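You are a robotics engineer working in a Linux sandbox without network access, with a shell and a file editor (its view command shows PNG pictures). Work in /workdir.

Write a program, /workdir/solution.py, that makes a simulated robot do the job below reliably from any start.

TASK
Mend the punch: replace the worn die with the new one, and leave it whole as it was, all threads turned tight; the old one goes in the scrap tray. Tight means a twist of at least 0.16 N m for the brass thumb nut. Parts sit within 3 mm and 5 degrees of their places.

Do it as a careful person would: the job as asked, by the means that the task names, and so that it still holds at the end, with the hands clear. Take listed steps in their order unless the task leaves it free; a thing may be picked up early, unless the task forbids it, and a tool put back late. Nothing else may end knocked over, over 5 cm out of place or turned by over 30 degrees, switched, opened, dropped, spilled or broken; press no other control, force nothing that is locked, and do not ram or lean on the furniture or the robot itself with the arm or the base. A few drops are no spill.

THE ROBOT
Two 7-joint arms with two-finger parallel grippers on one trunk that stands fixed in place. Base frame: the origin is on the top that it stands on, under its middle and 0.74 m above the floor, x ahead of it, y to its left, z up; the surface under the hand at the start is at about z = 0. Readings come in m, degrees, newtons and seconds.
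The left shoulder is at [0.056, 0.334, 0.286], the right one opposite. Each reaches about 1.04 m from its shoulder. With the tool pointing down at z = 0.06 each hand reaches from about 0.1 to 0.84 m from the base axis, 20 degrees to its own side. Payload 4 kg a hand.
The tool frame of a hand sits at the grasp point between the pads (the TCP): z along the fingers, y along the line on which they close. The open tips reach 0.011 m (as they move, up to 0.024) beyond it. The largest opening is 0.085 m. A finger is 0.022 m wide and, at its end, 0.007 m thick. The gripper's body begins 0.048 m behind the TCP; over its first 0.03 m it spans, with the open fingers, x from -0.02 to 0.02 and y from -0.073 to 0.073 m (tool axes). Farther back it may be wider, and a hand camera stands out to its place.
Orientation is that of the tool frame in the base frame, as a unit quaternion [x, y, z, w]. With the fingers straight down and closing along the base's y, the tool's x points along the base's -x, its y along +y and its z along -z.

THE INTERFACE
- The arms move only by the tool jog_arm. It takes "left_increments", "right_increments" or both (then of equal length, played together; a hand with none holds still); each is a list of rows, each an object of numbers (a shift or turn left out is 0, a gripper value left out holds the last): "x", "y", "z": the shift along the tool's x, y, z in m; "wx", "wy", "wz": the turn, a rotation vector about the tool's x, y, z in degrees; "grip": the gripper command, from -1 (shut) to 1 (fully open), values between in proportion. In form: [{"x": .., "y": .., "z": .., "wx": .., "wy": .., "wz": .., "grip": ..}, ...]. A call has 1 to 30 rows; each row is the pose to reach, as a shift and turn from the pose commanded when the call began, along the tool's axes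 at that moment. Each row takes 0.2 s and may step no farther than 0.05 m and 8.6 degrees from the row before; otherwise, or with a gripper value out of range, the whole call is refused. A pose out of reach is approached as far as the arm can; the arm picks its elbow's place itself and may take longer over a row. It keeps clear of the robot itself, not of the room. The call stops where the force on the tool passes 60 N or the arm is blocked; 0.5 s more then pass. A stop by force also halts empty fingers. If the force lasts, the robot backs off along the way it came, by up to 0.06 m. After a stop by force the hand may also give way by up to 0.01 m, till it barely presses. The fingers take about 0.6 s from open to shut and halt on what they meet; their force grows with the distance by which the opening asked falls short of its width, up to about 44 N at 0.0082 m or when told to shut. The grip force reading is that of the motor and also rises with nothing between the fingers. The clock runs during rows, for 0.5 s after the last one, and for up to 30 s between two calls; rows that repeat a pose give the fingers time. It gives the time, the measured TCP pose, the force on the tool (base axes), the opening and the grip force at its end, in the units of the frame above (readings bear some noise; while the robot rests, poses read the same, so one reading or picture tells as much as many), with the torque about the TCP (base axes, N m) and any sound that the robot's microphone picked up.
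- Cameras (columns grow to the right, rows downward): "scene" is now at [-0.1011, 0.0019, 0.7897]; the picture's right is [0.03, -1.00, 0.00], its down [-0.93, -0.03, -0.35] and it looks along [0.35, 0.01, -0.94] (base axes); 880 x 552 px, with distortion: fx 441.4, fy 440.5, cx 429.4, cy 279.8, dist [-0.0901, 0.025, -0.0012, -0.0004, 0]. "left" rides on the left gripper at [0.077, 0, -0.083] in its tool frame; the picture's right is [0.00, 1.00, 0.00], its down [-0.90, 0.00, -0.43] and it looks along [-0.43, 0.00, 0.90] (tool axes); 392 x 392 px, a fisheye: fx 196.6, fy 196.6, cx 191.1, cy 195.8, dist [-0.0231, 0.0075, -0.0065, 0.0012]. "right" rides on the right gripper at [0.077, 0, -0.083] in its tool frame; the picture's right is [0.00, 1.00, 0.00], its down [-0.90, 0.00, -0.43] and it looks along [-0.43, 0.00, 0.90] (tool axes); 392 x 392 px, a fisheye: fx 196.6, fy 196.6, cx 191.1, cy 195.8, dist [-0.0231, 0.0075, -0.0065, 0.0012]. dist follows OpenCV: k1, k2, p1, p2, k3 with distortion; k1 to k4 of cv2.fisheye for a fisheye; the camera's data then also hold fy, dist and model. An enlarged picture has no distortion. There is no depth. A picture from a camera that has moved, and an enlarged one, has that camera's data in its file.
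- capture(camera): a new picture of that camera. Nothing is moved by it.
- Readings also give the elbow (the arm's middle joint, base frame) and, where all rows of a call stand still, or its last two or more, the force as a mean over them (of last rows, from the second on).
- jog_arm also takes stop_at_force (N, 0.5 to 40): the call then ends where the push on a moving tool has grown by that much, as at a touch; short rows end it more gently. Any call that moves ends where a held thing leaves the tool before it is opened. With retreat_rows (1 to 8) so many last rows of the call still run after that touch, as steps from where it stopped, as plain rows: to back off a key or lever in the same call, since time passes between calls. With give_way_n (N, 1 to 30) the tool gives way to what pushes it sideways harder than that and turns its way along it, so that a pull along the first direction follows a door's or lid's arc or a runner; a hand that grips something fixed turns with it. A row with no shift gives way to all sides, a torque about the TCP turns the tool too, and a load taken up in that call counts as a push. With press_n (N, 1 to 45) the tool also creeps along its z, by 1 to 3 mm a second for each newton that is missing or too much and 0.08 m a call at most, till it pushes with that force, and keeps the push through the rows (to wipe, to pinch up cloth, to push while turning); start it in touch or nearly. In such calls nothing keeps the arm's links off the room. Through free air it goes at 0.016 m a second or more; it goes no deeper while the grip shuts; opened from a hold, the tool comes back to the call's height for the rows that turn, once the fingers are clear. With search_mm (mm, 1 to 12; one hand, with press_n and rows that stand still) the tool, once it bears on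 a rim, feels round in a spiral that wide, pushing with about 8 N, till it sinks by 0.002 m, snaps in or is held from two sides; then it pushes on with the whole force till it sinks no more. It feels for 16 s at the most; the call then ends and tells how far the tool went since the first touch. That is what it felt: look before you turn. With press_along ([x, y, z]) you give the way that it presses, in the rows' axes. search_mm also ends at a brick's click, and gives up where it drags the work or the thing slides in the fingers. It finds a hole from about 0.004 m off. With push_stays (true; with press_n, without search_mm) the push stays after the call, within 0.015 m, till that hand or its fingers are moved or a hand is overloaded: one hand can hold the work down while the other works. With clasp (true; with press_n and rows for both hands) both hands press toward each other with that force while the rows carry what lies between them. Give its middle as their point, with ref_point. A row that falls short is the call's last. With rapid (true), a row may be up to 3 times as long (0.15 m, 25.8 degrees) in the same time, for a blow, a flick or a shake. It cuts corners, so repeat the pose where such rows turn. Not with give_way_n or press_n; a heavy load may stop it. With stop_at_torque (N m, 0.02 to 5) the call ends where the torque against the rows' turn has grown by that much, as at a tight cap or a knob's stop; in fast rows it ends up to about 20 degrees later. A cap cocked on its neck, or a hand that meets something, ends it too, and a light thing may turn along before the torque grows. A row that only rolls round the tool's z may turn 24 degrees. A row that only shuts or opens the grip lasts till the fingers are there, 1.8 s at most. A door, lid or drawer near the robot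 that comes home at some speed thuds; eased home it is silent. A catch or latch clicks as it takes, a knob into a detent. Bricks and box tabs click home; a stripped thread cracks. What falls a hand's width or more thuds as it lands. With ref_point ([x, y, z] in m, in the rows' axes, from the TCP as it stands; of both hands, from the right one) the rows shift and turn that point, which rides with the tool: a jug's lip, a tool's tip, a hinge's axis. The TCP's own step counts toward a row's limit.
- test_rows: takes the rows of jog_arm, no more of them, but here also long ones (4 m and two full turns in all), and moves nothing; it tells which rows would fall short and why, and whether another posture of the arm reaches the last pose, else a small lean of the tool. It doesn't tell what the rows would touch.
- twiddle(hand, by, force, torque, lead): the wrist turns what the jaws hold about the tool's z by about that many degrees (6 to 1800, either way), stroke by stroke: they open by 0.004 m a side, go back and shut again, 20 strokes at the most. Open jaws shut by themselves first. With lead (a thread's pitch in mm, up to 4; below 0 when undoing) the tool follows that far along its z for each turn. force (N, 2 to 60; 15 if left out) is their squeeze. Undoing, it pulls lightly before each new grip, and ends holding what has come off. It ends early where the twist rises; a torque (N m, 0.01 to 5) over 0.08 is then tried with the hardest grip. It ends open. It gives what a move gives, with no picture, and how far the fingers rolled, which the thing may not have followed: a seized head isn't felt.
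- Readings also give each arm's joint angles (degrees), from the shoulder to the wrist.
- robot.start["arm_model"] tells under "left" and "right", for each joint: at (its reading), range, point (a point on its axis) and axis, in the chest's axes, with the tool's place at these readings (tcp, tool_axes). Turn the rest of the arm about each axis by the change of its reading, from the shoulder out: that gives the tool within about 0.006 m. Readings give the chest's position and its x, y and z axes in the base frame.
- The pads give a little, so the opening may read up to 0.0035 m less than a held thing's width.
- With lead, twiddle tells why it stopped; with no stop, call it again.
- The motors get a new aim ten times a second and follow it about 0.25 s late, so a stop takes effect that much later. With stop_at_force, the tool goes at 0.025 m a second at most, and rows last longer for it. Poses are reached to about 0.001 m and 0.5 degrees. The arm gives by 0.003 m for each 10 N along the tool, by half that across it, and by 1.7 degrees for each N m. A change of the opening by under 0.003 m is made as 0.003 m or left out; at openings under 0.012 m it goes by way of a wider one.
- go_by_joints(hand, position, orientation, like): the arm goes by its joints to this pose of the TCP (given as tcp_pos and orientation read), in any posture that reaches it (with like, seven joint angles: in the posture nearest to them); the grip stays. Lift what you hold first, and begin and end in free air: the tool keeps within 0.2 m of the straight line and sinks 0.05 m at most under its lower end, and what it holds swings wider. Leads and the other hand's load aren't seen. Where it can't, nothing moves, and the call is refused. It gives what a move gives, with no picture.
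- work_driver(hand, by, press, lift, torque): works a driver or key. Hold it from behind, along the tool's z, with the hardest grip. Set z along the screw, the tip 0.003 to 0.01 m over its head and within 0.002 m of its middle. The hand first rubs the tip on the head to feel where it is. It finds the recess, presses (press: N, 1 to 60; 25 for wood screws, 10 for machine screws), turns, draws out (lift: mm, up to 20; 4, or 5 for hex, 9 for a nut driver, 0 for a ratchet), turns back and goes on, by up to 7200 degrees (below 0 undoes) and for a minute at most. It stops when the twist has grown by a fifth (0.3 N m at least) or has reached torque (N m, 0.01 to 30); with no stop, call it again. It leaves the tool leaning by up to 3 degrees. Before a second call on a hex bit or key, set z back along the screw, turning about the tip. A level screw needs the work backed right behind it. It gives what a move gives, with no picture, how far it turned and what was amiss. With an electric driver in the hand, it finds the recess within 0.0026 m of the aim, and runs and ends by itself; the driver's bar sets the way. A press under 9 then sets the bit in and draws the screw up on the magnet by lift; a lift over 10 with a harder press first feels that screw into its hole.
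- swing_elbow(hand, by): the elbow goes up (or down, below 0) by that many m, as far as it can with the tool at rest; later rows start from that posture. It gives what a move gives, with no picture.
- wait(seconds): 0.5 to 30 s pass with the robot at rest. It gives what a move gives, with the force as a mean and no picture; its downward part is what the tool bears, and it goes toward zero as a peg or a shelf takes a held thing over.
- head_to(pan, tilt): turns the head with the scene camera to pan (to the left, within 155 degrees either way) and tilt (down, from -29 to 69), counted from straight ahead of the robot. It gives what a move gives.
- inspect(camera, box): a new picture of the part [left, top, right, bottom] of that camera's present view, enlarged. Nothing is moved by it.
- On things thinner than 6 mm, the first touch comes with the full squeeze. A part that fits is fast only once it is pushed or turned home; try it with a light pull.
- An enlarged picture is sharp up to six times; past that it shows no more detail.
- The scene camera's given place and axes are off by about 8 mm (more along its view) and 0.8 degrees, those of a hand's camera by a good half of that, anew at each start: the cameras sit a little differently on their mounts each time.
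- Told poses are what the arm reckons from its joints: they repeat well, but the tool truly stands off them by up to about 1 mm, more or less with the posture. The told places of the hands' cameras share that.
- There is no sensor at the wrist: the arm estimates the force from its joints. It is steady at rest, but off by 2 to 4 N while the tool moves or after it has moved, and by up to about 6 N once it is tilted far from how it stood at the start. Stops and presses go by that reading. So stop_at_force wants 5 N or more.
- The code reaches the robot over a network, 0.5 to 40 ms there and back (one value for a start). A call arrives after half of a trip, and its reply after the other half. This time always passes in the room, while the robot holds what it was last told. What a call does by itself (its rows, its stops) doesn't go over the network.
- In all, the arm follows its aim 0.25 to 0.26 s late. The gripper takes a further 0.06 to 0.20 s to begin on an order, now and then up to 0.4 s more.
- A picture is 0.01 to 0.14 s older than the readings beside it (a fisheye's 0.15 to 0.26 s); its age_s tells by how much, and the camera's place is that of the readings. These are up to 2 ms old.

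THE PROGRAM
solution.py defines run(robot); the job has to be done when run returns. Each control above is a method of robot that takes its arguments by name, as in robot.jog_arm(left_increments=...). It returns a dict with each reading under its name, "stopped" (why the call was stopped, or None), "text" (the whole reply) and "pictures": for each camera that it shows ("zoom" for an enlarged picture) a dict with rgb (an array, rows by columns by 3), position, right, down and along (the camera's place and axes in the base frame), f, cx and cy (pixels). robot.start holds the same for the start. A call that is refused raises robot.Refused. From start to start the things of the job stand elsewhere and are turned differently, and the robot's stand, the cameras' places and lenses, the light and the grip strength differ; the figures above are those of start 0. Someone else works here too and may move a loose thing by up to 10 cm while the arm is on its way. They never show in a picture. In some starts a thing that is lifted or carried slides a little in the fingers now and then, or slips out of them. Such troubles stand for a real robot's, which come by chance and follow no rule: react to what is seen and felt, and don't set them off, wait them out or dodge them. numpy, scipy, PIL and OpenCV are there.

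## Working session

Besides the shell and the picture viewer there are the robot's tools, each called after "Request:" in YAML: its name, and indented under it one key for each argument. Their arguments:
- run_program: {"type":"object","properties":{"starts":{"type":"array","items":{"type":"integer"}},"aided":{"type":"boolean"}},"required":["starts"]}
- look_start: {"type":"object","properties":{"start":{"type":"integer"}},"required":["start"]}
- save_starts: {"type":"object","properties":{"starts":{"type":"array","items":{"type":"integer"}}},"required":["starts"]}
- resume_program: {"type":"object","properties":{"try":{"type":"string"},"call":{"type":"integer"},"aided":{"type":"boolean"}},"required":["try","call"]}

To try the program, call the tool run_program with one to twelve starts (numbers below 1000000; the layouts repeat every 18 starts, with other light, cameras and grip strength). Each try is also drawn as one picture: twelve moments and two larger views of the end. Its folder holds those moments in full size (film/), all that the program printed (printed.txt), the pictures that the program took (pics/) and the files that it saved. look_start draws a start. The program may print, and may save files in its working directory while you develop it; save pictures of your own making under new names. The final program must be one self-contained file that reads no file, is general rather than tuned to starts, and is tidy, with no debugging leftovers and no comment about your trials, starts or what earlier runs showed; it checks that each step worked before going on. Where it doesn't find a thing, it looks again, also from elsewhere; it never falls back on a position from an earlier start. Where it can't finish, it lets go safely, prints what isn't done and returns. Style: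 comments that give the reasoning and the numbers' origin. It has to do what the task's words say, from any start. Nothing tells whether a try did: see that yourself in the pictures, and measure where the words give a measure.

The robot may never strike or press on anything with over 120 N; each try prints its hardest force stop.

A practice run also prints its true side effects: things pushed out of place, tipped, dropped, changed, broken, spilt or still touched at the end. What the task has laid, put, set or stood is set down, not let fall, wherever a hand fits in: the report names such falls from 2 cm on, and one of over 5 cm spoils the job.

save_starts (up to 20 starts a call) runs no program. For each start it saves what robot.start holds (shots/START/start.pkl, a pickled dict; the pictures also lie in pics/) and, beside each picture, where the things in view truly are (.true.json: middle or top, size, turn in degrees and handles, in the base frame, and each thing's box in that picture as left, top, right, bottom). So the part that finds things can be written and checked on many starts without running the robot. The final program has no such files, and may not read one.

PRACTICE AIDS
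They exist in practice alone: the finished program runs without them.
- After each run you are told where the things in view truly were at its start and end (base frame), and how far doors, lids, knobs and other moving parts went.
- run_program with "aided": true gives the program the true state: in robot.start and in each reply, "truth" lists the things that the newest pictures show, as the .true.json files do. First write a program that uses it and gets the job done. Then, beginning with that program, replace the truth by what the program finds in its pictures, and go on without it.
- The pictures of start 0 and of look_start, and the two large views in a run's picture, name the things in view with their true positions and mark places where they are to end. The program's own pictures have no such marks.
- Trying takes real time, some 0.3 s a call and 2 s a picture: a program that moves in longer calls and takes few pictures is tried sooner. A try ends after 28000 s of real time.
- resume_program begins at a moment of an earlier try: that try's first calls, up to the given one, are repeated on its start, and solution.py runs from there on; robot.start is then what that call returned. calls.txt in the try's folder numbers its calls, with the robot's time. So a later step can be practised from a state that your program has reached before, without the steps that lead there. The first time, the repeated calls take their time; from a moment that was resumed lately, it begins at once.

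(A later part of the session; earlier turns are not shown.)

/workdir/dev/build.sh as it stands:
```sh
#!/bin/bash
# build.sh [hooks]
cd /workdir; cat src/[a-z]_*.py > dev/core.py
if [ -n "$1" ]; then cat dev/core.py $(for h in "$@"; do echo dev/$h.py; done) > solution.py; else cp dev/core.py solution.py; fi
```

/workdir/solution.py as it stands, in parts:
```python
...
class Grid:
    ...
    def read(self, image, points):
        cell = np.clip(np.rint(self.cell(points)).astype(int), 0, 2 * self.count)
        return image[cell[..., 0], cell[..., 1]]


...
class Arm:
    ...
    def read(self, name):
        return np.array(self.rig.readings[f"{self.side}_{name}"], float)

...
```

```bash
cd /workdir; cat src/e_scout.py src/f_plan.py
```

```text
# ------------------------------------------------------------------------- finding things

class Scout:
    """Takes the cameras to where they see a thing, and keeps the room's record of it."""

    def __init__(self, pilot):
        self.pilot, self.rig, self.room = pilot, pilot.rig, pilot.room

    def read_scene(self, first_view):
        """Find the punch, the leaflet and the bare bench, turning the head if need be."""
        for pan in (None, 0, -40, 40):
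            view = first_view if pan is None else self.rig.scene_view(pan)
            # Of its two ways round, take the one with u to the robot's right and v away from it.
            score, punch = find_by_colour(view, Thing("punch", WHOLE_PUNCH, np.array([0.3, 0, 0]), -90), 0.6)
            if score > 0.3:
                score, leaflet = find_leaflet(view, punch)
                if score > 0.4:
                    self.room.note(leaflet)
                    self.room.chart(view, self.room.note(punch))
                    return view, punch
        raise Trouble("the punch and its leaflet were not found")

    def survey(self):
        """Find everything. Returns the arm for the job, the stack's parts and the new die."""
        rig, room = self.rig, self.room
        _, punch = self.read_scene(rig.view(rig.robot.start["pictures"]["scene"]).balance())
        for arm in rig.arms:
            self.pilot.park(arm)
        scene, punch = self.read_scene(rig.scene_view(heading(punch.foot + (0.25, 0, 0))))
        room.rest, room.tray, die = (Thing(name, kind, punch.foot, punch.yaw) for name, kind in
                                     (("rest", REST), ("scrap tray", TRAY), ("new die", NEW_DIE)))
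        # An arm works best about 0.5 m from its shoulder; the punch is often too near the other.
        work = list(punch.at(POSTS)) + ([room.rest.foot] if self.spot(scene, room.rest, 0.35) else [])
        main = min(rig.arms, key=lambda arm: np.abs(apart(np.array(work), arm.shoulder) - 0.52).max())

        self.overview(main, punch.foot, 0.28)
        nuts = [Thing("nut", NUT, punch.at(u, 0, NUT.seat)) for u in POSTS]
        self.calibrate(main, nuts)
        room.base = room.note(Thing("punch", BASE, (nuts[0].foot + nuts[1].foot) * (0.5, 0.5, 0),
                                    heading(nuts[1].foot - nuts[0].foot)))
        stack = [room.note(Thing(name, kind, room.base.at(u, 0, kind.seat), room.base.yaw)) for name, kind, u in STACK]
        room.seats = {part: replace(part) for part in stack}
        room.seats[die] = room.seats[stack[0]]

        # The punch's true place takes most of the error out of the head's picture.
        scene.eye = scene.eye + room.base.foot - punch.foot
        room.note(find_leaflet(scene, room.base)[1])
        unseen = []
        for thing in (room.rest, room.tray, die):
            thing.foot = room.base.foot
            if self.spot(scene, thing, 0.35 if thing is room.rest else 0.5):
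                room.note(thing)
            else:
                unseen.append(thing)
        # A second look, from near by: the rest is often half hidden from the head,
        # and nothing is taken apart before the new die is known to be there.
        for thing in dict.fromkeys([die, room.rest] + unseen):
            room.chart(scene, room.base)
            self.search(thing, main)
            room.note(thing)
        room.chart(scene, room.base)
        return main, stack, die

    def calibrate(self, arm, marks):
        """Measure how the hand's camera sits, and where the marks (round parts) truly stand:
        only with both right do they stay put as the hand turns and rises over them."""
        middle = np.mean([mark.top for mark in marks], 0)
        layout = [mark.top - middle for mark in marks]
        sightings = []

        def tops(unknown):
            return middle + (*unknown[6:8], 0) + Rotation.from_rotvec((0, 0, unknown[8])).apply(layout)

        def misfit(unknown):
            misses = []
            for view, index, ray in sightings:
                view.correct(unknown[:6])
                misses.append((view.cast(view.eye + view.axes @ ray, middle[2]) - tops(unknown)[index])[:2])
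            # A sighting is good to 0.3 mm; a camera sits about 3 mm and 0.006 rad off on each axis.
            return np.r_[np.ravel(misses) / 0.0003, unknown / np.repeat((0.003, 0.006, 0.1), 3)]

        unknown = np.zeros(9)
        for over, back, roll in ((0.17, 0.06, -40), (0.055, 0.03, -120), (0.055, 0.03, 0), (0.055, 0.03, 120), (0.17, 0.03, 120)):
            self.pilot.go_and_see(arm, tops(unknown).mean(0), middle[2] + over, back, roll)
            reach = 0.012 if sightings else 0.045
            view = arm.look(np.vstack([surround(mark, reach + 0.008) for mark in marks]))
            view.correct(unknown[:6])
            for index, mark in enumerate(marks):
                for score, seen in find_by_edges(view, mark, reach)[:1]:
                    if score > GOOD_FIT:
                        sightings.append((view, index, view.axes.T @ (seen.top - view.eye)))
            if not sightings:
                raise Lost(f"the {marks[0].name} is not where it seemed to be")
            unknown = least_squares(misfit, unknown, loss="soft_l1", f_scale=2, x_scale=0.003).x
            for mark, top in zip(marks, tops(unknown)):
                mark.foot = mark.foot + top - mark.top
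        if len(sightings) < 4 * len(marks) or np.percentile(np.abs(misfit(unknown)[:-9]), 80) > 4:
            raise Lost(f"the {arm.side} camera's pictures of the {marks[0].name} do not agree")
        arm.mount = unknown[:6]

    def overview(self, arm, point, height=0.22):
        """A wide picture from straight over a point, where the fingers hide little of it."""
        self.pilot.go_and_see(arm, point, height, 0.08)
        view = arm.look()
        if arm.grey is None:
            arm.grey = view.balance(self.room.grid.points()[::4, ::4][self.room.room_around[::4, ::4] > 0.02]).grey
        return view

    def spot(self, view, thing, reach):
        """Look in one view for a thing that stands on the bench, and note where it is."""
        if thing.kind.bores:
            found = [seen for score, seen in find_by_edges(view, thing, reach)
                     if score > GOOD_FIT and not self.is_another(view, thing, seen)]
        else:
            found = [seen for score, seen in [find_by_colour(view, thing, reach)] if score > 0.25]
        if found:
            thing.take_place_of(found[0])
        return bool(found)

    def is_another(self, view, part, seen):
        """Whether what looks like the part is only its picture on the leaflet, or something
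        known of its colour and size: its twin, or a lug of the punch."""
        body = part.kind.body
        for other in self.room.others(part):
            if other.kind.height > 0.2 and other.beside(other.kind.body, seen.middle) < 0:
                return True
            for solid in other.kind.solids:
                middle = other.at(solid.u, solid.v, (solid.low + solid.high) / 2)
                alike = solid.colour == body.colour and abs(solid.half_u + solid.radius - body.half_u - body.radius) < 0.01
                if alike and apart(view.cast(seen.middle, middle[2]), middle) < 0.008:
                    return True
        return self.room.grid.read(self.room.to_edge, seen.middle) < -0.03

    def search(self, thing, first_arm):
        """Look for a thing from over its last place, and then all over the bench."""
        room, last = self.room, thing.middle * (1, 1, 0)
        points = Grid(last, 0.7, 0.17).points().reshape(-1, 3)
        points = points[(room.grid.read(room.to_edge, points) > -0.02) & (apart(points, room.base.foot) < 0.65)]
        stations = [(apart(point, last) + 0.3 * (arm is not first_arm), arm, point) for arm in self.rig.arms for point in points]
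        for _, arm, point in cheapest_first(stations):
            if first_arm.hold and arm is not first_arm:
                continue
            try:
                view = self.overview(arm, point)
            except NoWay:
                continue
            if thing.kind.bores:
                seen = self.pick_out(arm, view, thing, point)
            else:
                seen = replace(thing, foot=point)
                seen = seen if self.spot(view, seen, 0.25) else None
            if seen:
                return thing.take_place_of(seen)
        raise Stuck(f"the {thing.name} was not found")

    def pick_out(self, arm, view, part, point):
        """Find a part near a point in a wide view, however it lies; None if it is not there."""
        # A part looks different from each side, so the view is searched in tiles.
        reach = 2 * part.kind.extent
        tiles = Grid(point, max(0.15 - reach, 0), 2 * reach).points().reshape(-1, 3)
        tops = self.room.height_near(tiles, reach, part)
        middles = np.array([tile + z * UP for tile, top in zip(tiles, tops) for z in np.arange(0.012, top + 0.022, 0.02)])
        tried = []
        for score, guess in find_fallen(view, part, middles, reach):
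            fresh = all(apart(view.cast(guess.middle, 0), place) > part.kind.extent / 2 for place in tried)
            if score > GOOD_FIT - 0.1 and fresh and len(tried) < 3 and not self.is_another(view, part, guess):
                tried.append(view.cast(guess.middle, 0))
                seen = self.examine(arm, part, guess)
                if seen:
                    return seen
        return None

    def examine(self, arm, part, guess):
        """Look closely at what may be the part, from three sides, and work out how it lies."""
        views, starts = [], []
        for roll in (None, -70, 70):
            try:
                if roll is not None:
                    self.pilot.go_and_see(arm, guess.middle, max(guess.middle[2] + 0.09, 0.16), 0.0, roll)
            except NoWay:
                continue
            view = arm.look(surround(guess, 0.035))
            middles = np.array([view.cast(guess.middle, z) for z in guess.middle[2] + np.array([-0.014, 0, 0.014]) if z > 0])
            found = [seen for score, seen in find_fallen(view, part, middles, 0.025)
                     if score > GOOD_FIT - 0.1 and not self.is_another(view, part, seen)][:5]
            if found:
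                views.append(view)
                # One view tells the distance only roughly, so the joint fit starts from several.
                starts += [seen.posed(seen.middle + away * unit(seen.middle - view.eye))
                           for seen in found for away in np.linspace(-0.012, 0.012, 5)]
            elif not views:
                return None
        score, seen = best_first(refine(views, start, ANYHOW) for start in starts)[0]
        if len(views) < 2 or score < GOOD_FIT - 0.1 or seen.at(*cloud(part.kind).T)[:, 2].min() < -0.006:
            return None
        if seen.tipped > 90 and part.kind.reversible:
            seen = seen.flipped()
        if seen.tipped < (15 if part.kind.round else 3):     # as near upright as can be told
            seen = seen.posed(seen.middle, seen.yaw, 0, 0)
            seen.foot[2] *= seen.foot[2] > 0.003
        return seen

    def locate(self, arm, part, reach=0.025):
        """Measure a part's place closely, from where the hand is."""
        view = arm.look(surround(part, reach))
        found = [seen for score, seen in find_by_edges(view, part, reach) if score > GOOD_FIT]
        if not found:
            raise Lost(f"the {part.name} is not where it was")
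        part.take_place_of(found[0])

    def measure_hold(self, arm):
        """Parts slide in the fingers, so see how this one sits now."""
        view = arm.look(surround(arm.hold.part, 0.016))
        arm.check_hold()
        score, seen = find_in_hand(view, arm.hold.part)
        if score > GOOD_FIT - 0.2:      # the fingers hide some of it, and shade the rest
            arm.hold.measure(seen, arm.told_pose)


# ------------------------------------------------------------------------- choosing how to carry a part

LEANS = (0, 10, -10, 17, -17, 24, -24, 30, -30)
CLEARANCE = 0.016       # the jaws open this much wider than a part
LOOK_HEIGHT = 0.05      # over a grip: the whole part shows between the open fingers
ROLL_STEP = 15          # a row, in turning a nut; a faster roll throws the elbow about

# How a hand holds a part: its lean and yaw (side) against the part, what it holds it by,
# and whether the part's top counts as its foot.
Grip = namedtuple("Grip", "arm lean side handle flipped", defaults=(False,))
# One carry: the hand's poses at both ends, the place as a row of x, y, z, yaw and cost,
# and what that place is on (None: the bench).
Leg = namedtuple("Leg", "grip pick put place onto")


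def jaws_round(handle):
    return hand_balls(handle.width + CLEARANCE, handle.width)


class Planner:
    def __init__(self, pilot, main):
        self.pilot, self.room, self.arms, self.main = pilot, pilot.room, pilot.rig.arms, main
        self.sweeps = [(seat.foot, self.free_sweep(nut)) for nut, seat in self.room.seats.items() if nut.kind is NUT]

    def free_sweep(self, nut):
        """The yaws through which the hand can best undo a nut: up to half a turn."""
        yaws = np.arange(0, 720, ROLL_STEP)
        costs = self.room.cost(self.main, grip_pose(NUT, nut.foot, yaws, 0), jaws_round(NUT), nut, LOOK_HEIGHT)
        spans = product(range(360 // ROLL_STEP), range(5, 180 // ROLL_STEP + 2))
        for _, sweep in cheapest_first((costs[first:first + count].mean() - count / 2, yaws[first:first + count]) for first, count in spans):
            return sweep
        raise Stuck(f"there is no room to turn the {nut.name}")

    def sweep_at(self, part, foot):
        """The sweep for a nut whose foot is on a stud; else None."""
        on_stud = [sweep for stud, sweep in self.sweeps if part.kind is NUT and np.linalg.norm(foot - stud) < 0.011 and apart(foot, stud) < 0.004]
        return on_stud[0] if on_stud else None

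    def best_pick(self, grip, part):
        """The cost of the best way to take the part with this grip, the grip, and the hand's pose."""
        lying = part.flipped() if grip.flipped else part
        up, sweep = lying.axes[:, 2], self.sweep_at(part, part.foot)
        if sweep is not None:
            yaws = sweep[:1]
        elif part.kind.round:
            yaws = heading(up) + np.arange(0, 360, 15)
            yaws = yaws[np.abs(toward(yaws + 90) @ up) < 0.2]       # the jaws have to meet its side squarely
        else:
            yaws = np.array([part.yaw + grip.side])
        poses = grip_pose(grip.handle, lying.foot, yaws, grip.lean, up)
        costs = self.room.cost(grip.arm, poses, jaws_round(grip.handle), part, LOOK_HEIGHT) + (poses[:, 4] / 14) ** 2
        return costs.min() + 12 * (grip.arm is not self.main), grip, poses[costs.argmin()]

    def puts(self, grip, lean, part, places):
        """For each place, the cost and the pose of the best way to put the part there at this lean."""
        sweep = self.sweep_at(part, places[0, :3])
        yaws = places[:, 3:4] + (np.arange(0, 360, 15) if part.kind.round else grip.side)
        poses = grip_pose(grip.handle, places[:, None, :3], yaws if sweep is None else sweep[None, -1:], lean)
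        costs = self.room.cost(grip.arm, poses, jaws_round(grip.handle), part, LOOK_HEIGHT)
        return costs.min(1) + places[:, 4] + (lean / 14) ** 2, poses[np.arange(len(places)), costs.argmin(1)]

    def places_on(self, onto, part):
        room = self.room
        if onto is None:
            return room.bench_places(part)
        if onto is room.base:
            return np.array([(*room.seats[part].foot, room.seats[part].yaw, 0)])
        if onto is room.rest:       # it is 12 mm deeper than the holder is wide, and also bears it askew
            return np.array([(*onto.at(0, v, REST.height), onto.yaw + turn + skew, 70 * abs(v) + abs(skew) / 25)
                             for v, turn, skew in product((0, -0.007, 0.007, -0.014, 0.014), (0, 180), range(-45, 46, 15))])
        return np.array([(*onto.at(u, v, TRAY.body.high), onto.yaw, 60 * np.hypot(u, v))
                         for u in np.linspace(-0.03, 0.03, 5) for v in (-0.012, 0, 0.012)])

    def best_legs(self, part, pairs, onto, onward=lambda places: 0):
        """The best legs from pairs of a pick and the hand's lean at the far end."""
        places, known, legs = self.places_on(onto, part), {}, []
        if len(places):
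            places[:, 4] += onward(places)
            places = places[np.isfinite(places[:, 4])]
        for (cost, grip, pick), lean in pairs if len(places) else ():
            there = grip._replace(lean=lean, flipped=False)
            if there not in known:
                known[there] = self.puts(grip, lean, part, places)
            costs, poses = known[there]
            # With the best place, take a few that are not its neighbours.
            legs += [(cost + costs[i] + abs(lean - grip.lean) / 10, Leg(grip, pick, poses[i], places[i], onto))
                     for i in np.argsort(costs)[[0, *range(2, min(len(costs), 30), 9)]]]
        legs = [leg for _, leg in cheapest_first(legs)]
        return legs[:10] + [leg for leg in legs[10:] if leg.grip.arm is not legs[0].grip.arm][:4]

    def legs(self, part, goal):
        """Ways to carry the part to its goal, the best first; then, for where no one grip
        does at both ends, ways to a place on the bench from which another grip does."""
        room = self.room
        hold = next((arm.hold for arm in self.arms if arm.hold), None)
        if hold.unsure if hold else part.tipped:
            yield from self.righting_legs(part, hold)
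            return
        # A camera is set up on a round part, and only the main arm knows the punch well enough.
        # It works there upright; the holder alone may need a lean, to reach as far as its rest.
        arms = [arm for arm in self.arms if arm.mount is not None or part.kind.round]
        grips = [Grip(*way, part.kind) for way in product(arms, LEANS, (0,) if part.kind.round else (0, 180))]
        at_punch = [grip for grip in grips if grip.arm is self.main and (grip.lean == 0 or part.kind is HOLDER)]
        picks = [(0, hold.grip, None)] if hold else cheapest_first(
            self.best_pick(grip, part) for grip in (at_punch if room.on_punch(part) else grips))
        if goal is None:
            yield from self.best_legs(part, [(pick, pick[1].lean) for pick in picks[:3]], None)
            return
        ends = at_punch if goal is room.base else grips
        tipping = 24 if goal is room.tray else 0        # scrap may be set down on its edge, and settles
        yield from self.best_legs(part, [(pick, end.lean) for pick, end in product(picks, ends)
                                         if end._replace(lean=pick[1].lean) == pick[1] and abs(end.lean - pick[1].lean) <= tipping], goal)
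        last = cheapest_first((self.puts(end, end.lean, part, self.places_on(goal, part))[0].min(), end) for end in ends)[:3]
        if last:
            yield from self.best_legs(part, [(pick, pick[1].lean) for pick in picks[:8]], room.rest if part.kind is HOLDER else None,
                                      lambda places: np.min([cost + self.puts(end, end.lean, part, places)[0] for cost, end in last], 0))

    def righting_legs(self, part, hold):
        """Ways to stand a fallen part up: the hand leans one way as it takes it, and the other
        way as it puts it down. A small part settles from the last 20 degrees by itself."""
        if hold:
            picks = [(0, hold.grip, None)]
        else:
            # On its side, the holder can only be turned back by its knob.
            handle, sides = (KNOB, (90, 270)) if part.kind is HOLDER and abs(part.roll) > 25 else (part.kind, (0, 180))
            flips = (False, True) if part.kind.reversible else (part.tipped > 125,)
            ways = product([arm for arm in self.arms if arm.mount is not None], range(-80, 81, 10),
                           (0,) if part.kind.round else sides, (handle,), flips)
            picks = cheapest_first(self.best_pick(Grip(*way), part) for way in ways)
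        pairs = []
        for pick in picks:
            grip = pick[1]
            # A nut that is upside down takes two such turns; the first lays it on its side.
            turns = (80, -80) if grip.flipped and not part.kind.reversible else (0, 10, -10, 20, -20) if part.kind.round else (0,)
            pairs += [(pick, grip.lean + turn) for turn in turns if -45 <= grip.lean + turn <= 60]
        return self.best_legs(part, pairs, self.room.rest if part.kind is HOLDER else None)

    def choose_leg(self, part, goal):
        """The first way that the robot finds in reach from end to end."""
        room = self.room
        for leg in self.legs(part, goal):
            arm, width = leg.grip.arm, leg.grip.handle.width
            ways, start, hold = [], arm.pose, arm.hold
            if not hold:
                hold = Hold(part, leg.pick, leg.grip)
                ways = [room.route(arm, start, raised(leg.pick, LOOK_HEIGHT), width + CLEARANCE), [leg.pick]]
                start = room.clear_of(leg.pick, hold)
            ways += [room.route(arm, start, room.clear_of(leg.put, hold), width, hold), [leg.put]]
            if all(way is not None for way in ways):
                self.pilot.make_room_for(arm)
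                if arm.can_follow(ways):
                    return leg
        raise NoWay(f"there is no way to carry the {part.name}")
```

```bash
cd /workdir; cat src/g_job.py; cat dev/hooks.py
```

```text
# ------------------------------------------------------------------------- the job

TOUCH = 8           # N; the force reading is off by up to 4 N on the move
PITCH = 0.00125     # M8 studs
THREAD = 2160       # a nut sits about six turns deep
TIGHT = 0.35        # N m; twice the 0.16 asked, since the arm only estimates the twist


class Job:
    def __init__(self, robot):
        self.rig = Rig(robot)
        self.room = Room(self.rig)
        self.pilot = Pilot(self.rig, self.room)
        self.scout = Scout(self.pilot)
        self.planner = None
        self.undone = {}    # for each nut that is on its thread, how far it has been turned off
        self.steps = None   # what is still to do, as pairs of a part and where it goes

    def work(self):
        for attempt in range(3):
            try:
                main, stack, new_die = self.scout.survey()
                break
            except Trouble as trouble:
                print(f"{trouble}; looking again")
        else:
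            raise Stuck("the things of the job were not found")
        room = self.room
        self.planner = Planner(self.pilot, main)
        self.undone = {part: 0 for part in stack if part.kind is NUT}
        self.steps = [(part, room.rest if part.kind is HOLDER else None) for part in stack[:0:-1]]
        self.steps += [(stack[0], room.tray)] + [(part, room.base) for part in [new_die] + stack[1:]]
        while self.steps:
            self.move(*self.steps[0])
            self.steps.pop(0)

    def leave(self):
        """Put down whatever is still held, and take the hands away."""
        for arm in self.rig.arms:
            try:
                if arm.hold:
                    self.put_aside(arm)
                self.pilot.park(arm)
            except (Trouble, self.rig.robot.Refused):
                print(f"The {arm.side} hand could not be drawn back.")

    def put_aside(self, arm):
        part = arm.hold.part
        try:
            self.move(part, self.room.rest if part.kind is HOLDER else None)
        except Stuck:
            if arm.hold:        # then right here, on whatever is under it
                self.lower(arm, raised(arm.pose, -part.foot[2]))
                self.let_go(arm)

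    # --- carrying

    def move(self, part, goal):
        """Carry a part into the punch, onto the rest, into the tray or (no goal) onto the bench."""
        arm, lost, cornered = self.planner.main, False, False
        for _ in range(12):
            try:
                if cornered:
                    self.pilot.back_off(arm)
                    cornered = False
                if lost:
                    self.find_again(arm, part)
                    lost = False
                leg = self.planner.choose_leg(part, goal)
                arm = leg.grip.arm
                if not arm.hold:
                    self.take(part, leg)
                righted = arm.hold.unsure
                if leg.onto is self.room.base:
                    self.fit(part, leg)
                else:
                    self.set_down(part, leg)
                if righted:
                    self.scout.search(part, arm)
                else:
                    self.scout.locate(arm, part)
                if leg.onto is goal and self.has_arrived(part, leg):
                    return
            except Trouble as trouble:
                print(f"{trouble}; trying again")
                lost, cornered = lost or isinstance(trouble, Lost), isinstance(trouble, NoWay)
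        raise Stuck(f"the {part.name} could not be moved")

    def has_arrived(self, part, leg):
        """Whether the part, as it was last seen, stands where it was put."""
        if leg.onto is self.room.base and apart(part.foot, leg.place) > 0.0022:
            # The camera looks from 25 degrees aside, so this also shows a part that is 5 mm too high.
            raise Lost(f"the {part.name} is not in its seat")
        return not part.tipped and (leg.onto is None or apart(part.foot, leg.place) < 0.015)

    def find_again(self, arm, part):
        arm.set_grip(part.kind.width + CLEARANCE)
        arm.line(raised(arm.pose, 0.03))
        self.rig.call("wait", seconds=2)        # till it has stopped rolling
        self.scout.search(part, arm)

    def take(self, part, leg):
        arm, handle, pick = leg.grip.arm, leg.grip.handle, leg.pick.copy()
        planned = replace(part)
        if arm.mount is None:
            self.scout.overview(arm, part.foot)
            self.scout.calibrate(arm, [part])
        arm.set_grip(handle.width + CLEARANCE)
        self.pilot.travel(arm, raised(pick, LOOK_HEIGHT))
        self.scout.locate(arm, part)
        pick[:3] += part.middle - planned.middle
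        pick[3] += part.yaw - planned.yaw
        if self.room.gaps(pick, jaws_round(handle), self.room.others(part)).min() < -0.003:
            raise Trouble(f"the {part.name} needs another grip")
        if not (arm.line(raised(pick, 0.028)) and arm.line(pick, 0.005, stop_at_force=TOUCH + 2)):
            arm.line(raised(arm.pose, LOOK_HEIGHT))
            raise Lost(f"the fingers met something at the {part.name}")
        hold = Hold(part, arm.told_pose, leg.grip)
        arm.set_grip(0)
        if abs(arm.opening - handle.width) > 0.005:
            raise Lost(f"the fingers did not close on the {part.name}")
        hold.centre()
        arm.hold = hold
        sweep = self.planner.sweep_at(part, planned.foot)
        if sweep is not None:
            self.unscrew(arm, part, sweep)
        if 0 < planned.tipped < 15:     # cocked on a post, it only comes off straight
            arm.line(np.r_[raised(arm.pose, 0.005)[:4], leg.grip.lean], 0.002, free=False, stop_at_force=25)
        lifted = arm.line(self.room.clear_of(arm.pose, hold), 0.008)
        arm.check_hold()
        if not lifted:
            raise Trouble(f"the {part.name} does not come away")

    def lower(self, arm, goal):
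        """Let the held part down till it bears; returns how far over the goal the hand stopped."""
        # The arm gives by up to 1.5 mm for each N at full stretch, so aim well below the goal.
        untouched = arm.line(raised(goal, -0.024), 0.004, free=False, stop_at_force=TOUCH)
        arm.check_hold()
        return -np.inf if untouched else arm.told_pose[2] - goal[2]

    def let_go(self, arm):
        width, arm.hold = arm.hold.grip.handle.width, None
        arm.set_grip(width + CLEARANCE)
        arm.line(raised(arm.pose, LOOK_HEIGHT))

    def set_down(self, part, leg):
        """Stand the held part on the bench, on the rest or in the tray."""
        arm, tray = leg.grip.arm, self.room.tray
        if leg.onto is tray:        # it is loose, so see that it is still there
            self.pilot.go_and_see(arm, tray.foot, 0.13, 0.08, arm.roll(leg.put))
            before = replace(tray)
            if not self.scout.spot(arm.look(), tray, 0.15):
                self.scout.search(tray, arm)
            if apart(tray.foot, before.foot) > 0.008 or abs(wrap(tray.yaw - before.yaw, 180)) > 10:
                raise Trouble("the tray is not where it was")
        over = self.room.clear_of(leg.put, arm.hold)
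        self.pilot.travel(arm, over)
        # A part that has slid, or is tipped, touches a little early; any other thing is higher.
        early = 0.025 if arm.hold.unsure else 0.014
        proud = self.lower(arm, leg.put)
        if proud > early:       # it may only have been the force reading
            proud = self.lower(arm, leg.put)
        if abs(proud) > early:
            self.room.block_off(leg.place[:3])
            arm.line(over)
            raise Trouble(f"the {part.name} finds no footing")
        self.let_go(arm)
        part.foot = np.r_[part.foot[:2], leg.place[2]]
        self.room.used.append(part.foot)

    def fit(self, part, leg):
        """Put the held part into the punch, and feel that it is home."""
        arm, seat = leg.grip.arm, self.room.seats[part]
        rise = THREAD / 360 * PITCH if part.kind is NUT else 0.0     # a nut stops at the thread's start
        self.pilot.travel(arm, self.room.clear_of(leg.put, arm.hold))
        for attempt in range(3):
            self.scout.measure_hold(arm)
            goal = leg.put.copy()
            if not part.kind.round:
                goal[3] = seat.yaw - arm.hold.yaw
            goal[:3] += seat.foot - arm.hold.foot(goal)
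            over = self.room.clear_of(goal, arm.hold)
            arm.line(raised(over, -HEADROOM / 2))
            proud = self.lower(arm, raised(goal, rise))
            if proud > 0.003 and attempt > 0:       # on a rim once more: feel for the hole
                arm.jog([{"z": 0.0}] * 2, press_n=10, search_mm=4)
                arm.forget_aim()
                arm.check_hold()
                proud = arm.told_pose[2] - goal[2] - rise
            if -0.01 < proud <= 0.003:
                break
            arm.line(np.r_[arm.pose[:2], over[2:]], 0.008)
        else:
            arm.hold.unsure = True
            raise Trouble(f"the {part.name} does not go home")
        if part.kind is NUT:
            self.screw_on(arm, part, self.planner.sweep_at(part, seat.foot))
        else:
            self.let_go(arm)
        part.take_place_of(seat)

    # --- threads

    def roll_rows(self, arm, sweep, yaw, z):
        """Rows that roll the hand to a yaw within the sweep, and bring it to that height."""
        turn = wrap(arm.pose[3] - sweep.mean()) - (yaw - sweep.mean())
        shares = np.linspace(0, 1, int(abs(turn) / (ROLL_STEP + 0.5)) + 2)[1:]
        return [{"wz": float(turn * t), "z": float((arm.pose[2] - z) * t)} for t in shares]

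    def regrip(self, arm, nut, sweep, yaw):
        """Open, roll back and grip the nut again, at the height to which it has come."""
        foot = self.room.seats[nut].foot + min(self.undone[nut], THREAD) / 360 * PITCH * UP
        rows = self.roll_rows(arm, sweep, yaw, grip_pose(NUT, foot, yaw, 0)[2])
        arm.jog([{"grip": grip_value(NUT.width + 0.009)}] + rows + [rows[-1] | {"grip": -1}])
        arm.check_hold()

    def stroke(self, arm, nut, sweep, yaw, push=0.0, **options):
        """Turn the gripped nut to a yaw, following its thread. Returns whether it got there."""
        before = wrap(arm.told_pose[3] - sweep.mean())
        rise = (yaw - sweep.mean() - before) / 360 * PITCH
        done = arm.jog(self.roll_rows(arm, sweep, yaw, arm.pose[2] + rise - push), **options)
        self.undone[nut] += wrap(arm.told_pose[3] - sweep.mean()) - before
        arm.check_hold()
        return done

    def unscrew(self, arm, nut, sweep):
        """Turn the gripped nut till a light pull brings it away."""
        self.undone.setdefault(nut, THREAD)
        for count in range(2 * THREAD // np.ptp(sweep)):
            if self.undone[nut] > THREAD - 45:
                # Where the thread still holds, the hand stays put and the arm pulls with 15 N.
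                before = arm.told_pose[2]
                arm.jog([{"z": -0.003}] + [{"z": -0.006}] * 2)
                arm.check_hold()
                if arm.told_pose[2] - before > 0.004:
                    del self.undone[nut]
                    return
                arm.jog([{"z": 0.003}, {"z": 0.006}])
            if count:
                self.regrip(arm, nut, sweep, sweep[0])
            self.stroke(arm, nut, sweep, sweep[-1])
        self.let_go(arm)
        raise Stuck(f"the {nut.name} does not come off")

    def screw_on(self, arm, nut, sweep):
        """Run the nut, which rests on its stud, down and turn it tight."""
        self.undone[nut], stops = THREAD, 0
        # The first stroke presses by 1.5 mm (5 N), so that the thread takes.
        running = self.stroke(arm, nut, sweep, sweep[0], 0.0015, stop_at_torque=0.4)
        while self.undone[nut] > (-360 if running else 360):
            stops = 0 if running else stops + 1
            if stops == 2:
                self.unscrew(arm, nut, sweep)
                raise Trouble(f"the {nut.name} binds on its thread")
            self.regrip(arm, nut, sweep, sweep[-1])
            running = self.stroke(arm, nut, sweep, sweep[0], stop_at_torque=0.4)
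        # A fast stop lets the nut spring back, so the last turn is a slow one.
        self.undone[nut] = 0
        self.regrip(arm, nut, sweep, sweep.mean())
        for torque in (TIGHT, TIGHT, 0.75 * TIGHT):     # weak fingers may slip before the full twist
            tight = "rose to the torque" in (self.rig.call("twiddle", hand=arm.side, by=90, lead=1000 * PITCH, torque=torque)["stopped"] or "")
            arm.forget_aim()
            if tight:
                break
        self.let_go(arm)
        if not tight:
            raise Lost(f"the {nut.name} does not get tight")


def run(robot):
    job = Job(robot)
    try:
        job.work()
    except (Stuck, robot.Refused) as problem:
        print(f"Stopped: {problem}.")
        print("Not done:", "anything" if job.steps is None else "; ".join(
            f"{part.name} to the {goal.name if goal else 'bench'}" for part, goal in job.steps))
    job.leave()


# ---- dev hooks
def _hook():
    import sys, pickle, time, traceback, functools
    G = globals()
    np.set_printoptions(precision=4, suppress=True, linewidth=250)
    log = open('log.txt', 'w', buffering=1)
    S = dict(n=0, t=0.0, truth=None, depth=0, pic=0)
    KN = {id(v): k for k, v in G.items() if isinstance(v, Kind)}
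    TN = dict(NUT='brass thumb nut', SPRING='red urethane spring', NEW_DIE='new die', WORN_DIE='worn die', STRIPPER='yellow stripper plate',
              HOLDER='punch holder plate', TRAY='red scrap tray')
    rec = open('views.pkl', 'wb')

    def P(*a):
        print('%4d %6.1f ' % (S['n'], S['t']) + ' ' * S['depth'], *a, file=log)

    def tprint(*a, **k):
        if 'file' in k:
            return _print(*a, **k)
        P('PRINT', *a); _print('%d:' % S['n'], *a)
    import builtins
    _print = builtins.print
    G['print'] = tprint
    call = Rig.call

    def logged(self, control, **k):
        r = call(self, control, **k)
        S['n'] += 1; S['t'] = r.get('time_s', S['t'])
        if r.get('pictures'):
            S['truth'] = r.get('truth'); S['pic'] = S['n']
            for p in r['pictures'].values():
                p['n'] = S['n']; p['truth'] = r.get('truth')
        side = k.get('hand') or ('left' if 'left_increments' in k else 'right' if 'right_increments' in k else None)
        if side:
            a = self.arms[side == 'right']; rows = k.get(side + '_increments', ())
            opt = {x: y for x, y in k.items() if 'incr' not in x and x != 'hand'}
            P('.', control[:5], side[0], len(rows), opt or '', 'p', a.told_pose[:3], 'y%.1f l%.1f' % tuple(a.told_pose[3:]), 'w%.4f' % a.opening,
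              'F', a.read('force').round(1), 'Tz%.2f' % a.read('torque')[2], 'J' + ','.join('%.0f' % j for j in a.read('joint angles')),
              ('STOP ' + str(r['stopped'])[:110]) if r['stopped'] else '', 'REACH' + r['text'].split('out of reach')[1].split('\n')[0][38:200] if 'out of reach' in r['text'] else '',
              ' | '.join(l for l in r['text'].split('\n') if 'sound' in l.lower() or 'heard' in l.lower()), ' | '.join(l for l in r['text'].split('\n') if not l.startswith(('left_', 'right_', 'time', 'chest', 'head'))) if control == 'twiddle' or 'search_mm' in k else '')
        return r
    Rig.call = logged

    def miss(thing, truth):
        name = TN.get(KN.get(id(thing.kind)))
        c = [t for t in truth or () if t.get('name') == name and 'centre' in t]
        if not c:
            return ''
        cl = thing.foot + cloud(thing.kind) @ thing.axes.T; mid = (cl.min(0) + cl.max(0)) / 2
        t = min(c, key=lambda t: np.linalg.norm(t['centre'] - mid))
        return 'miss mm %s top %.1f tilt %.0f/%s' % ((1000 * (mid[:2] - t['centre'][:2])).round(1), 1000 * (cl[:, 2].max() - t['foot_top_z'][1]), thing.tipped, t.get('tilt')) + \
            ('' if thing.kind.round else ' yaw %.1f' % wrap(thing.yaw - t['yaw'], 90))

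    def seeing(name):
        f = G[name]

        @functools.wraps(f)
        def w(view, thing, *a, **k):
            r = f(view, thing, *a, **k)
            kn = KN.get(id(thing.kind))
            pickle.dump(dict(f=name, pic=view.picture, spheres=view.spheres, eye=view.eye, axes=view.axes, grey=view.grey,
                             kind=kn, name=thing.name, foot=thing.foot, yaw=thing.yaw, tilt=thing.tilt, roll=thing.roll, args=a), rec); rec.flush()
            rs = r if isinstance(r, list) else [r]
            P('SEE', name, 'pic', view.picture.get('n'), thing.name, 'scores', ['%.2f' % x[0] for x in rs[:3]],
              *(('at', rs[0][1].foot, 'moved mm', (1000 * (rs[0][1].foot - thing.foot)).round(1), 'dyaw %.1f' % (rs[0][1].yaw - thing.yaw), miss(rs[0][1], view.picture.get('truth')))
                if rs and rs[0][1] is not None else ('NONE; guess', miss(thing, view.picture.get('truth')))))
            return r
        G[name] = w
    for name in ('find_by_edges', 'find_in_hand', 'find_by_colour', 'find_fallen'):
        seeing(name)

    def step(cls, name):
        f = getattr(cls, name)

        def w(self, *a, **k):
            P('>', name, *[x.name if isinstance(x, Thing) else x.side if isinstance(x, Arm) else '' for x in a]); S['depth'] += 1
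            try:
                r = f(self, *a, **k)
                if isinstance(r, Leg):
                    P('LEG', r.grip.arm.side, r.grip.lean, 'flip' * r.grip.flipped, 'pick', r.pick, 'put', r.put, 'onto', r.onto and r.onto.name)
                if name == 'calibrate':
                    P('MOUNT', a[0].mount, [miss(m, S['truth']) for m in a[1]])
                if name == 'examine':
                    P('EXAMINED', *((r.middle, 'ypr %.0f %.0f %.0f' % (r.yaw, r.tilt, r.roll), miss(r, S['truth'])) if r else ('no', miss(a[2], S['truth']))))
                if name == 'survey':
                    P('ROOM', [(t.name, t.foot.round(3).tolist(), round(float(t.yaw), 1)) for t in self.room.things])
                return r
            except Exception as e:
                P('! %s in %s: %s' % (type(e).__name__, name, e)); raise
            finally:
                S['depth'] -= 1
        setattr(cls, name, w)
    for name in ('survey calibrate search examine move choose_leg take fit set_down find_again unscrew screw_on').split():
        for cls in (Job, Scout, Planner, Pilot):
            if hasattr(cls, name):
                step(cls, name)
    if '_stage' in G:
        _stage(P, S)
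    real = G['run']

    def run(robot):
        t = time.process_time()
        for p in robot.start['pictures'].values():
            p['n'] = 0; p['truth'] = robot.start.get('truth')
        tape = open('tape.pkl', 'wb')
        pickle.dump(robot.start, tape)

        class Taped:
            start, Refused = robot.start, robot.Refused

            def __getattr__(self, name):
                def f(**k):
                    try:
                        r = getattr(robot, name)(**k)
                    except robot.Refused as e:
                        P('REFUSED', name, str(e)[:200]); pickle.dump((name, k, str(e)), tape); raise
                    pickle.dump((name, k, r), tape); tape.flush()
                    if name == 'test_rows' and 'fall short' in r['text']:
                        P('TEST', len(list(k.values())[0]), r['text'][:260].replace('\n', ' '))
                    return r
                return f
        try:
            real(Taped())
        except Exception:
            P(traceback.format_exc()); _print(traceback.format_exc()[-600:])
        _print('END sim %.0f calls %d cpu %.0f' % (S['t'], S['n'], time.process_time() - t))
    return run


_real_run = run


def run(robot):
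    globals()['run'] = _real_run
    _hook()(robot)
```

```bash
cd /workdir; dev/build.sh hooks stage; python3 -c "import ast;ast.parse(open('solution.py').read())"; tail -5 solution.py; cat dev/lg.sh dev/s.sh; ls runs | tail -3; df -h /workdir | tail -1
```

```text
                print('STAGED', arm.hold.part.name, 'tilt', end[4] - last[4], end[:3].round(2))
                arm.jog(rows); self.rig.call('wait', seconds=0.5); arm.forget_aim(); arm.set_grip(0.06)
                arm.line(np.r_[arm.pose[:4], last[4]]); arm.set_grip(0); arm.check_hold()
        return travel(self, arm, goal)
    Pilot.travel = t
#!/bin/bash
# lg.sh run from to [width]
awk -v a=$2 -v b=$3 '($1>=a && $1<=b)' /workdir/runs/$1/log.txt | sed -e 's/find_by_//' -e "s/'//g" -e 's/  */ /g' -e 's/jog_a //' -e 's/stopped in row \([0-9]*\) ([a-z]* hand): /r\1 /' -e 's/the force on the tool changed by as much as was asked; the commanded pose[a-z ]*/touch /' -e 's/; the commanded pose is now the measured one//' | grep -v "> park" | cut -c1-${4:-220}
#!/bin/bash
# short log: s.sh run from to [width]
/workdir/dev/lg.sh $1 $2 $3 400 | grep -v "> " | sed -e 's/Tz[-0-9.]* //' -e 's/^ \([0-9]*\) [0-9.]* /\1 /' -e 's/{stop_at_force: \([0-9]*\)}/saf\1/' -e 's/ moved mm \[[^]]*\] dyaw [-0-9.]*//' -e 's/\([0-9]\.[0-9][0-9][0-9]\)[0-9]/\1/g' -e 's/\[ /[/g' -e 's/ J[-0-9, ]* / /' | cut -c1-${4:-170}
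017_start15
017_start7
mock
/dev/vda        252G  2.5G   79G   4% /
```

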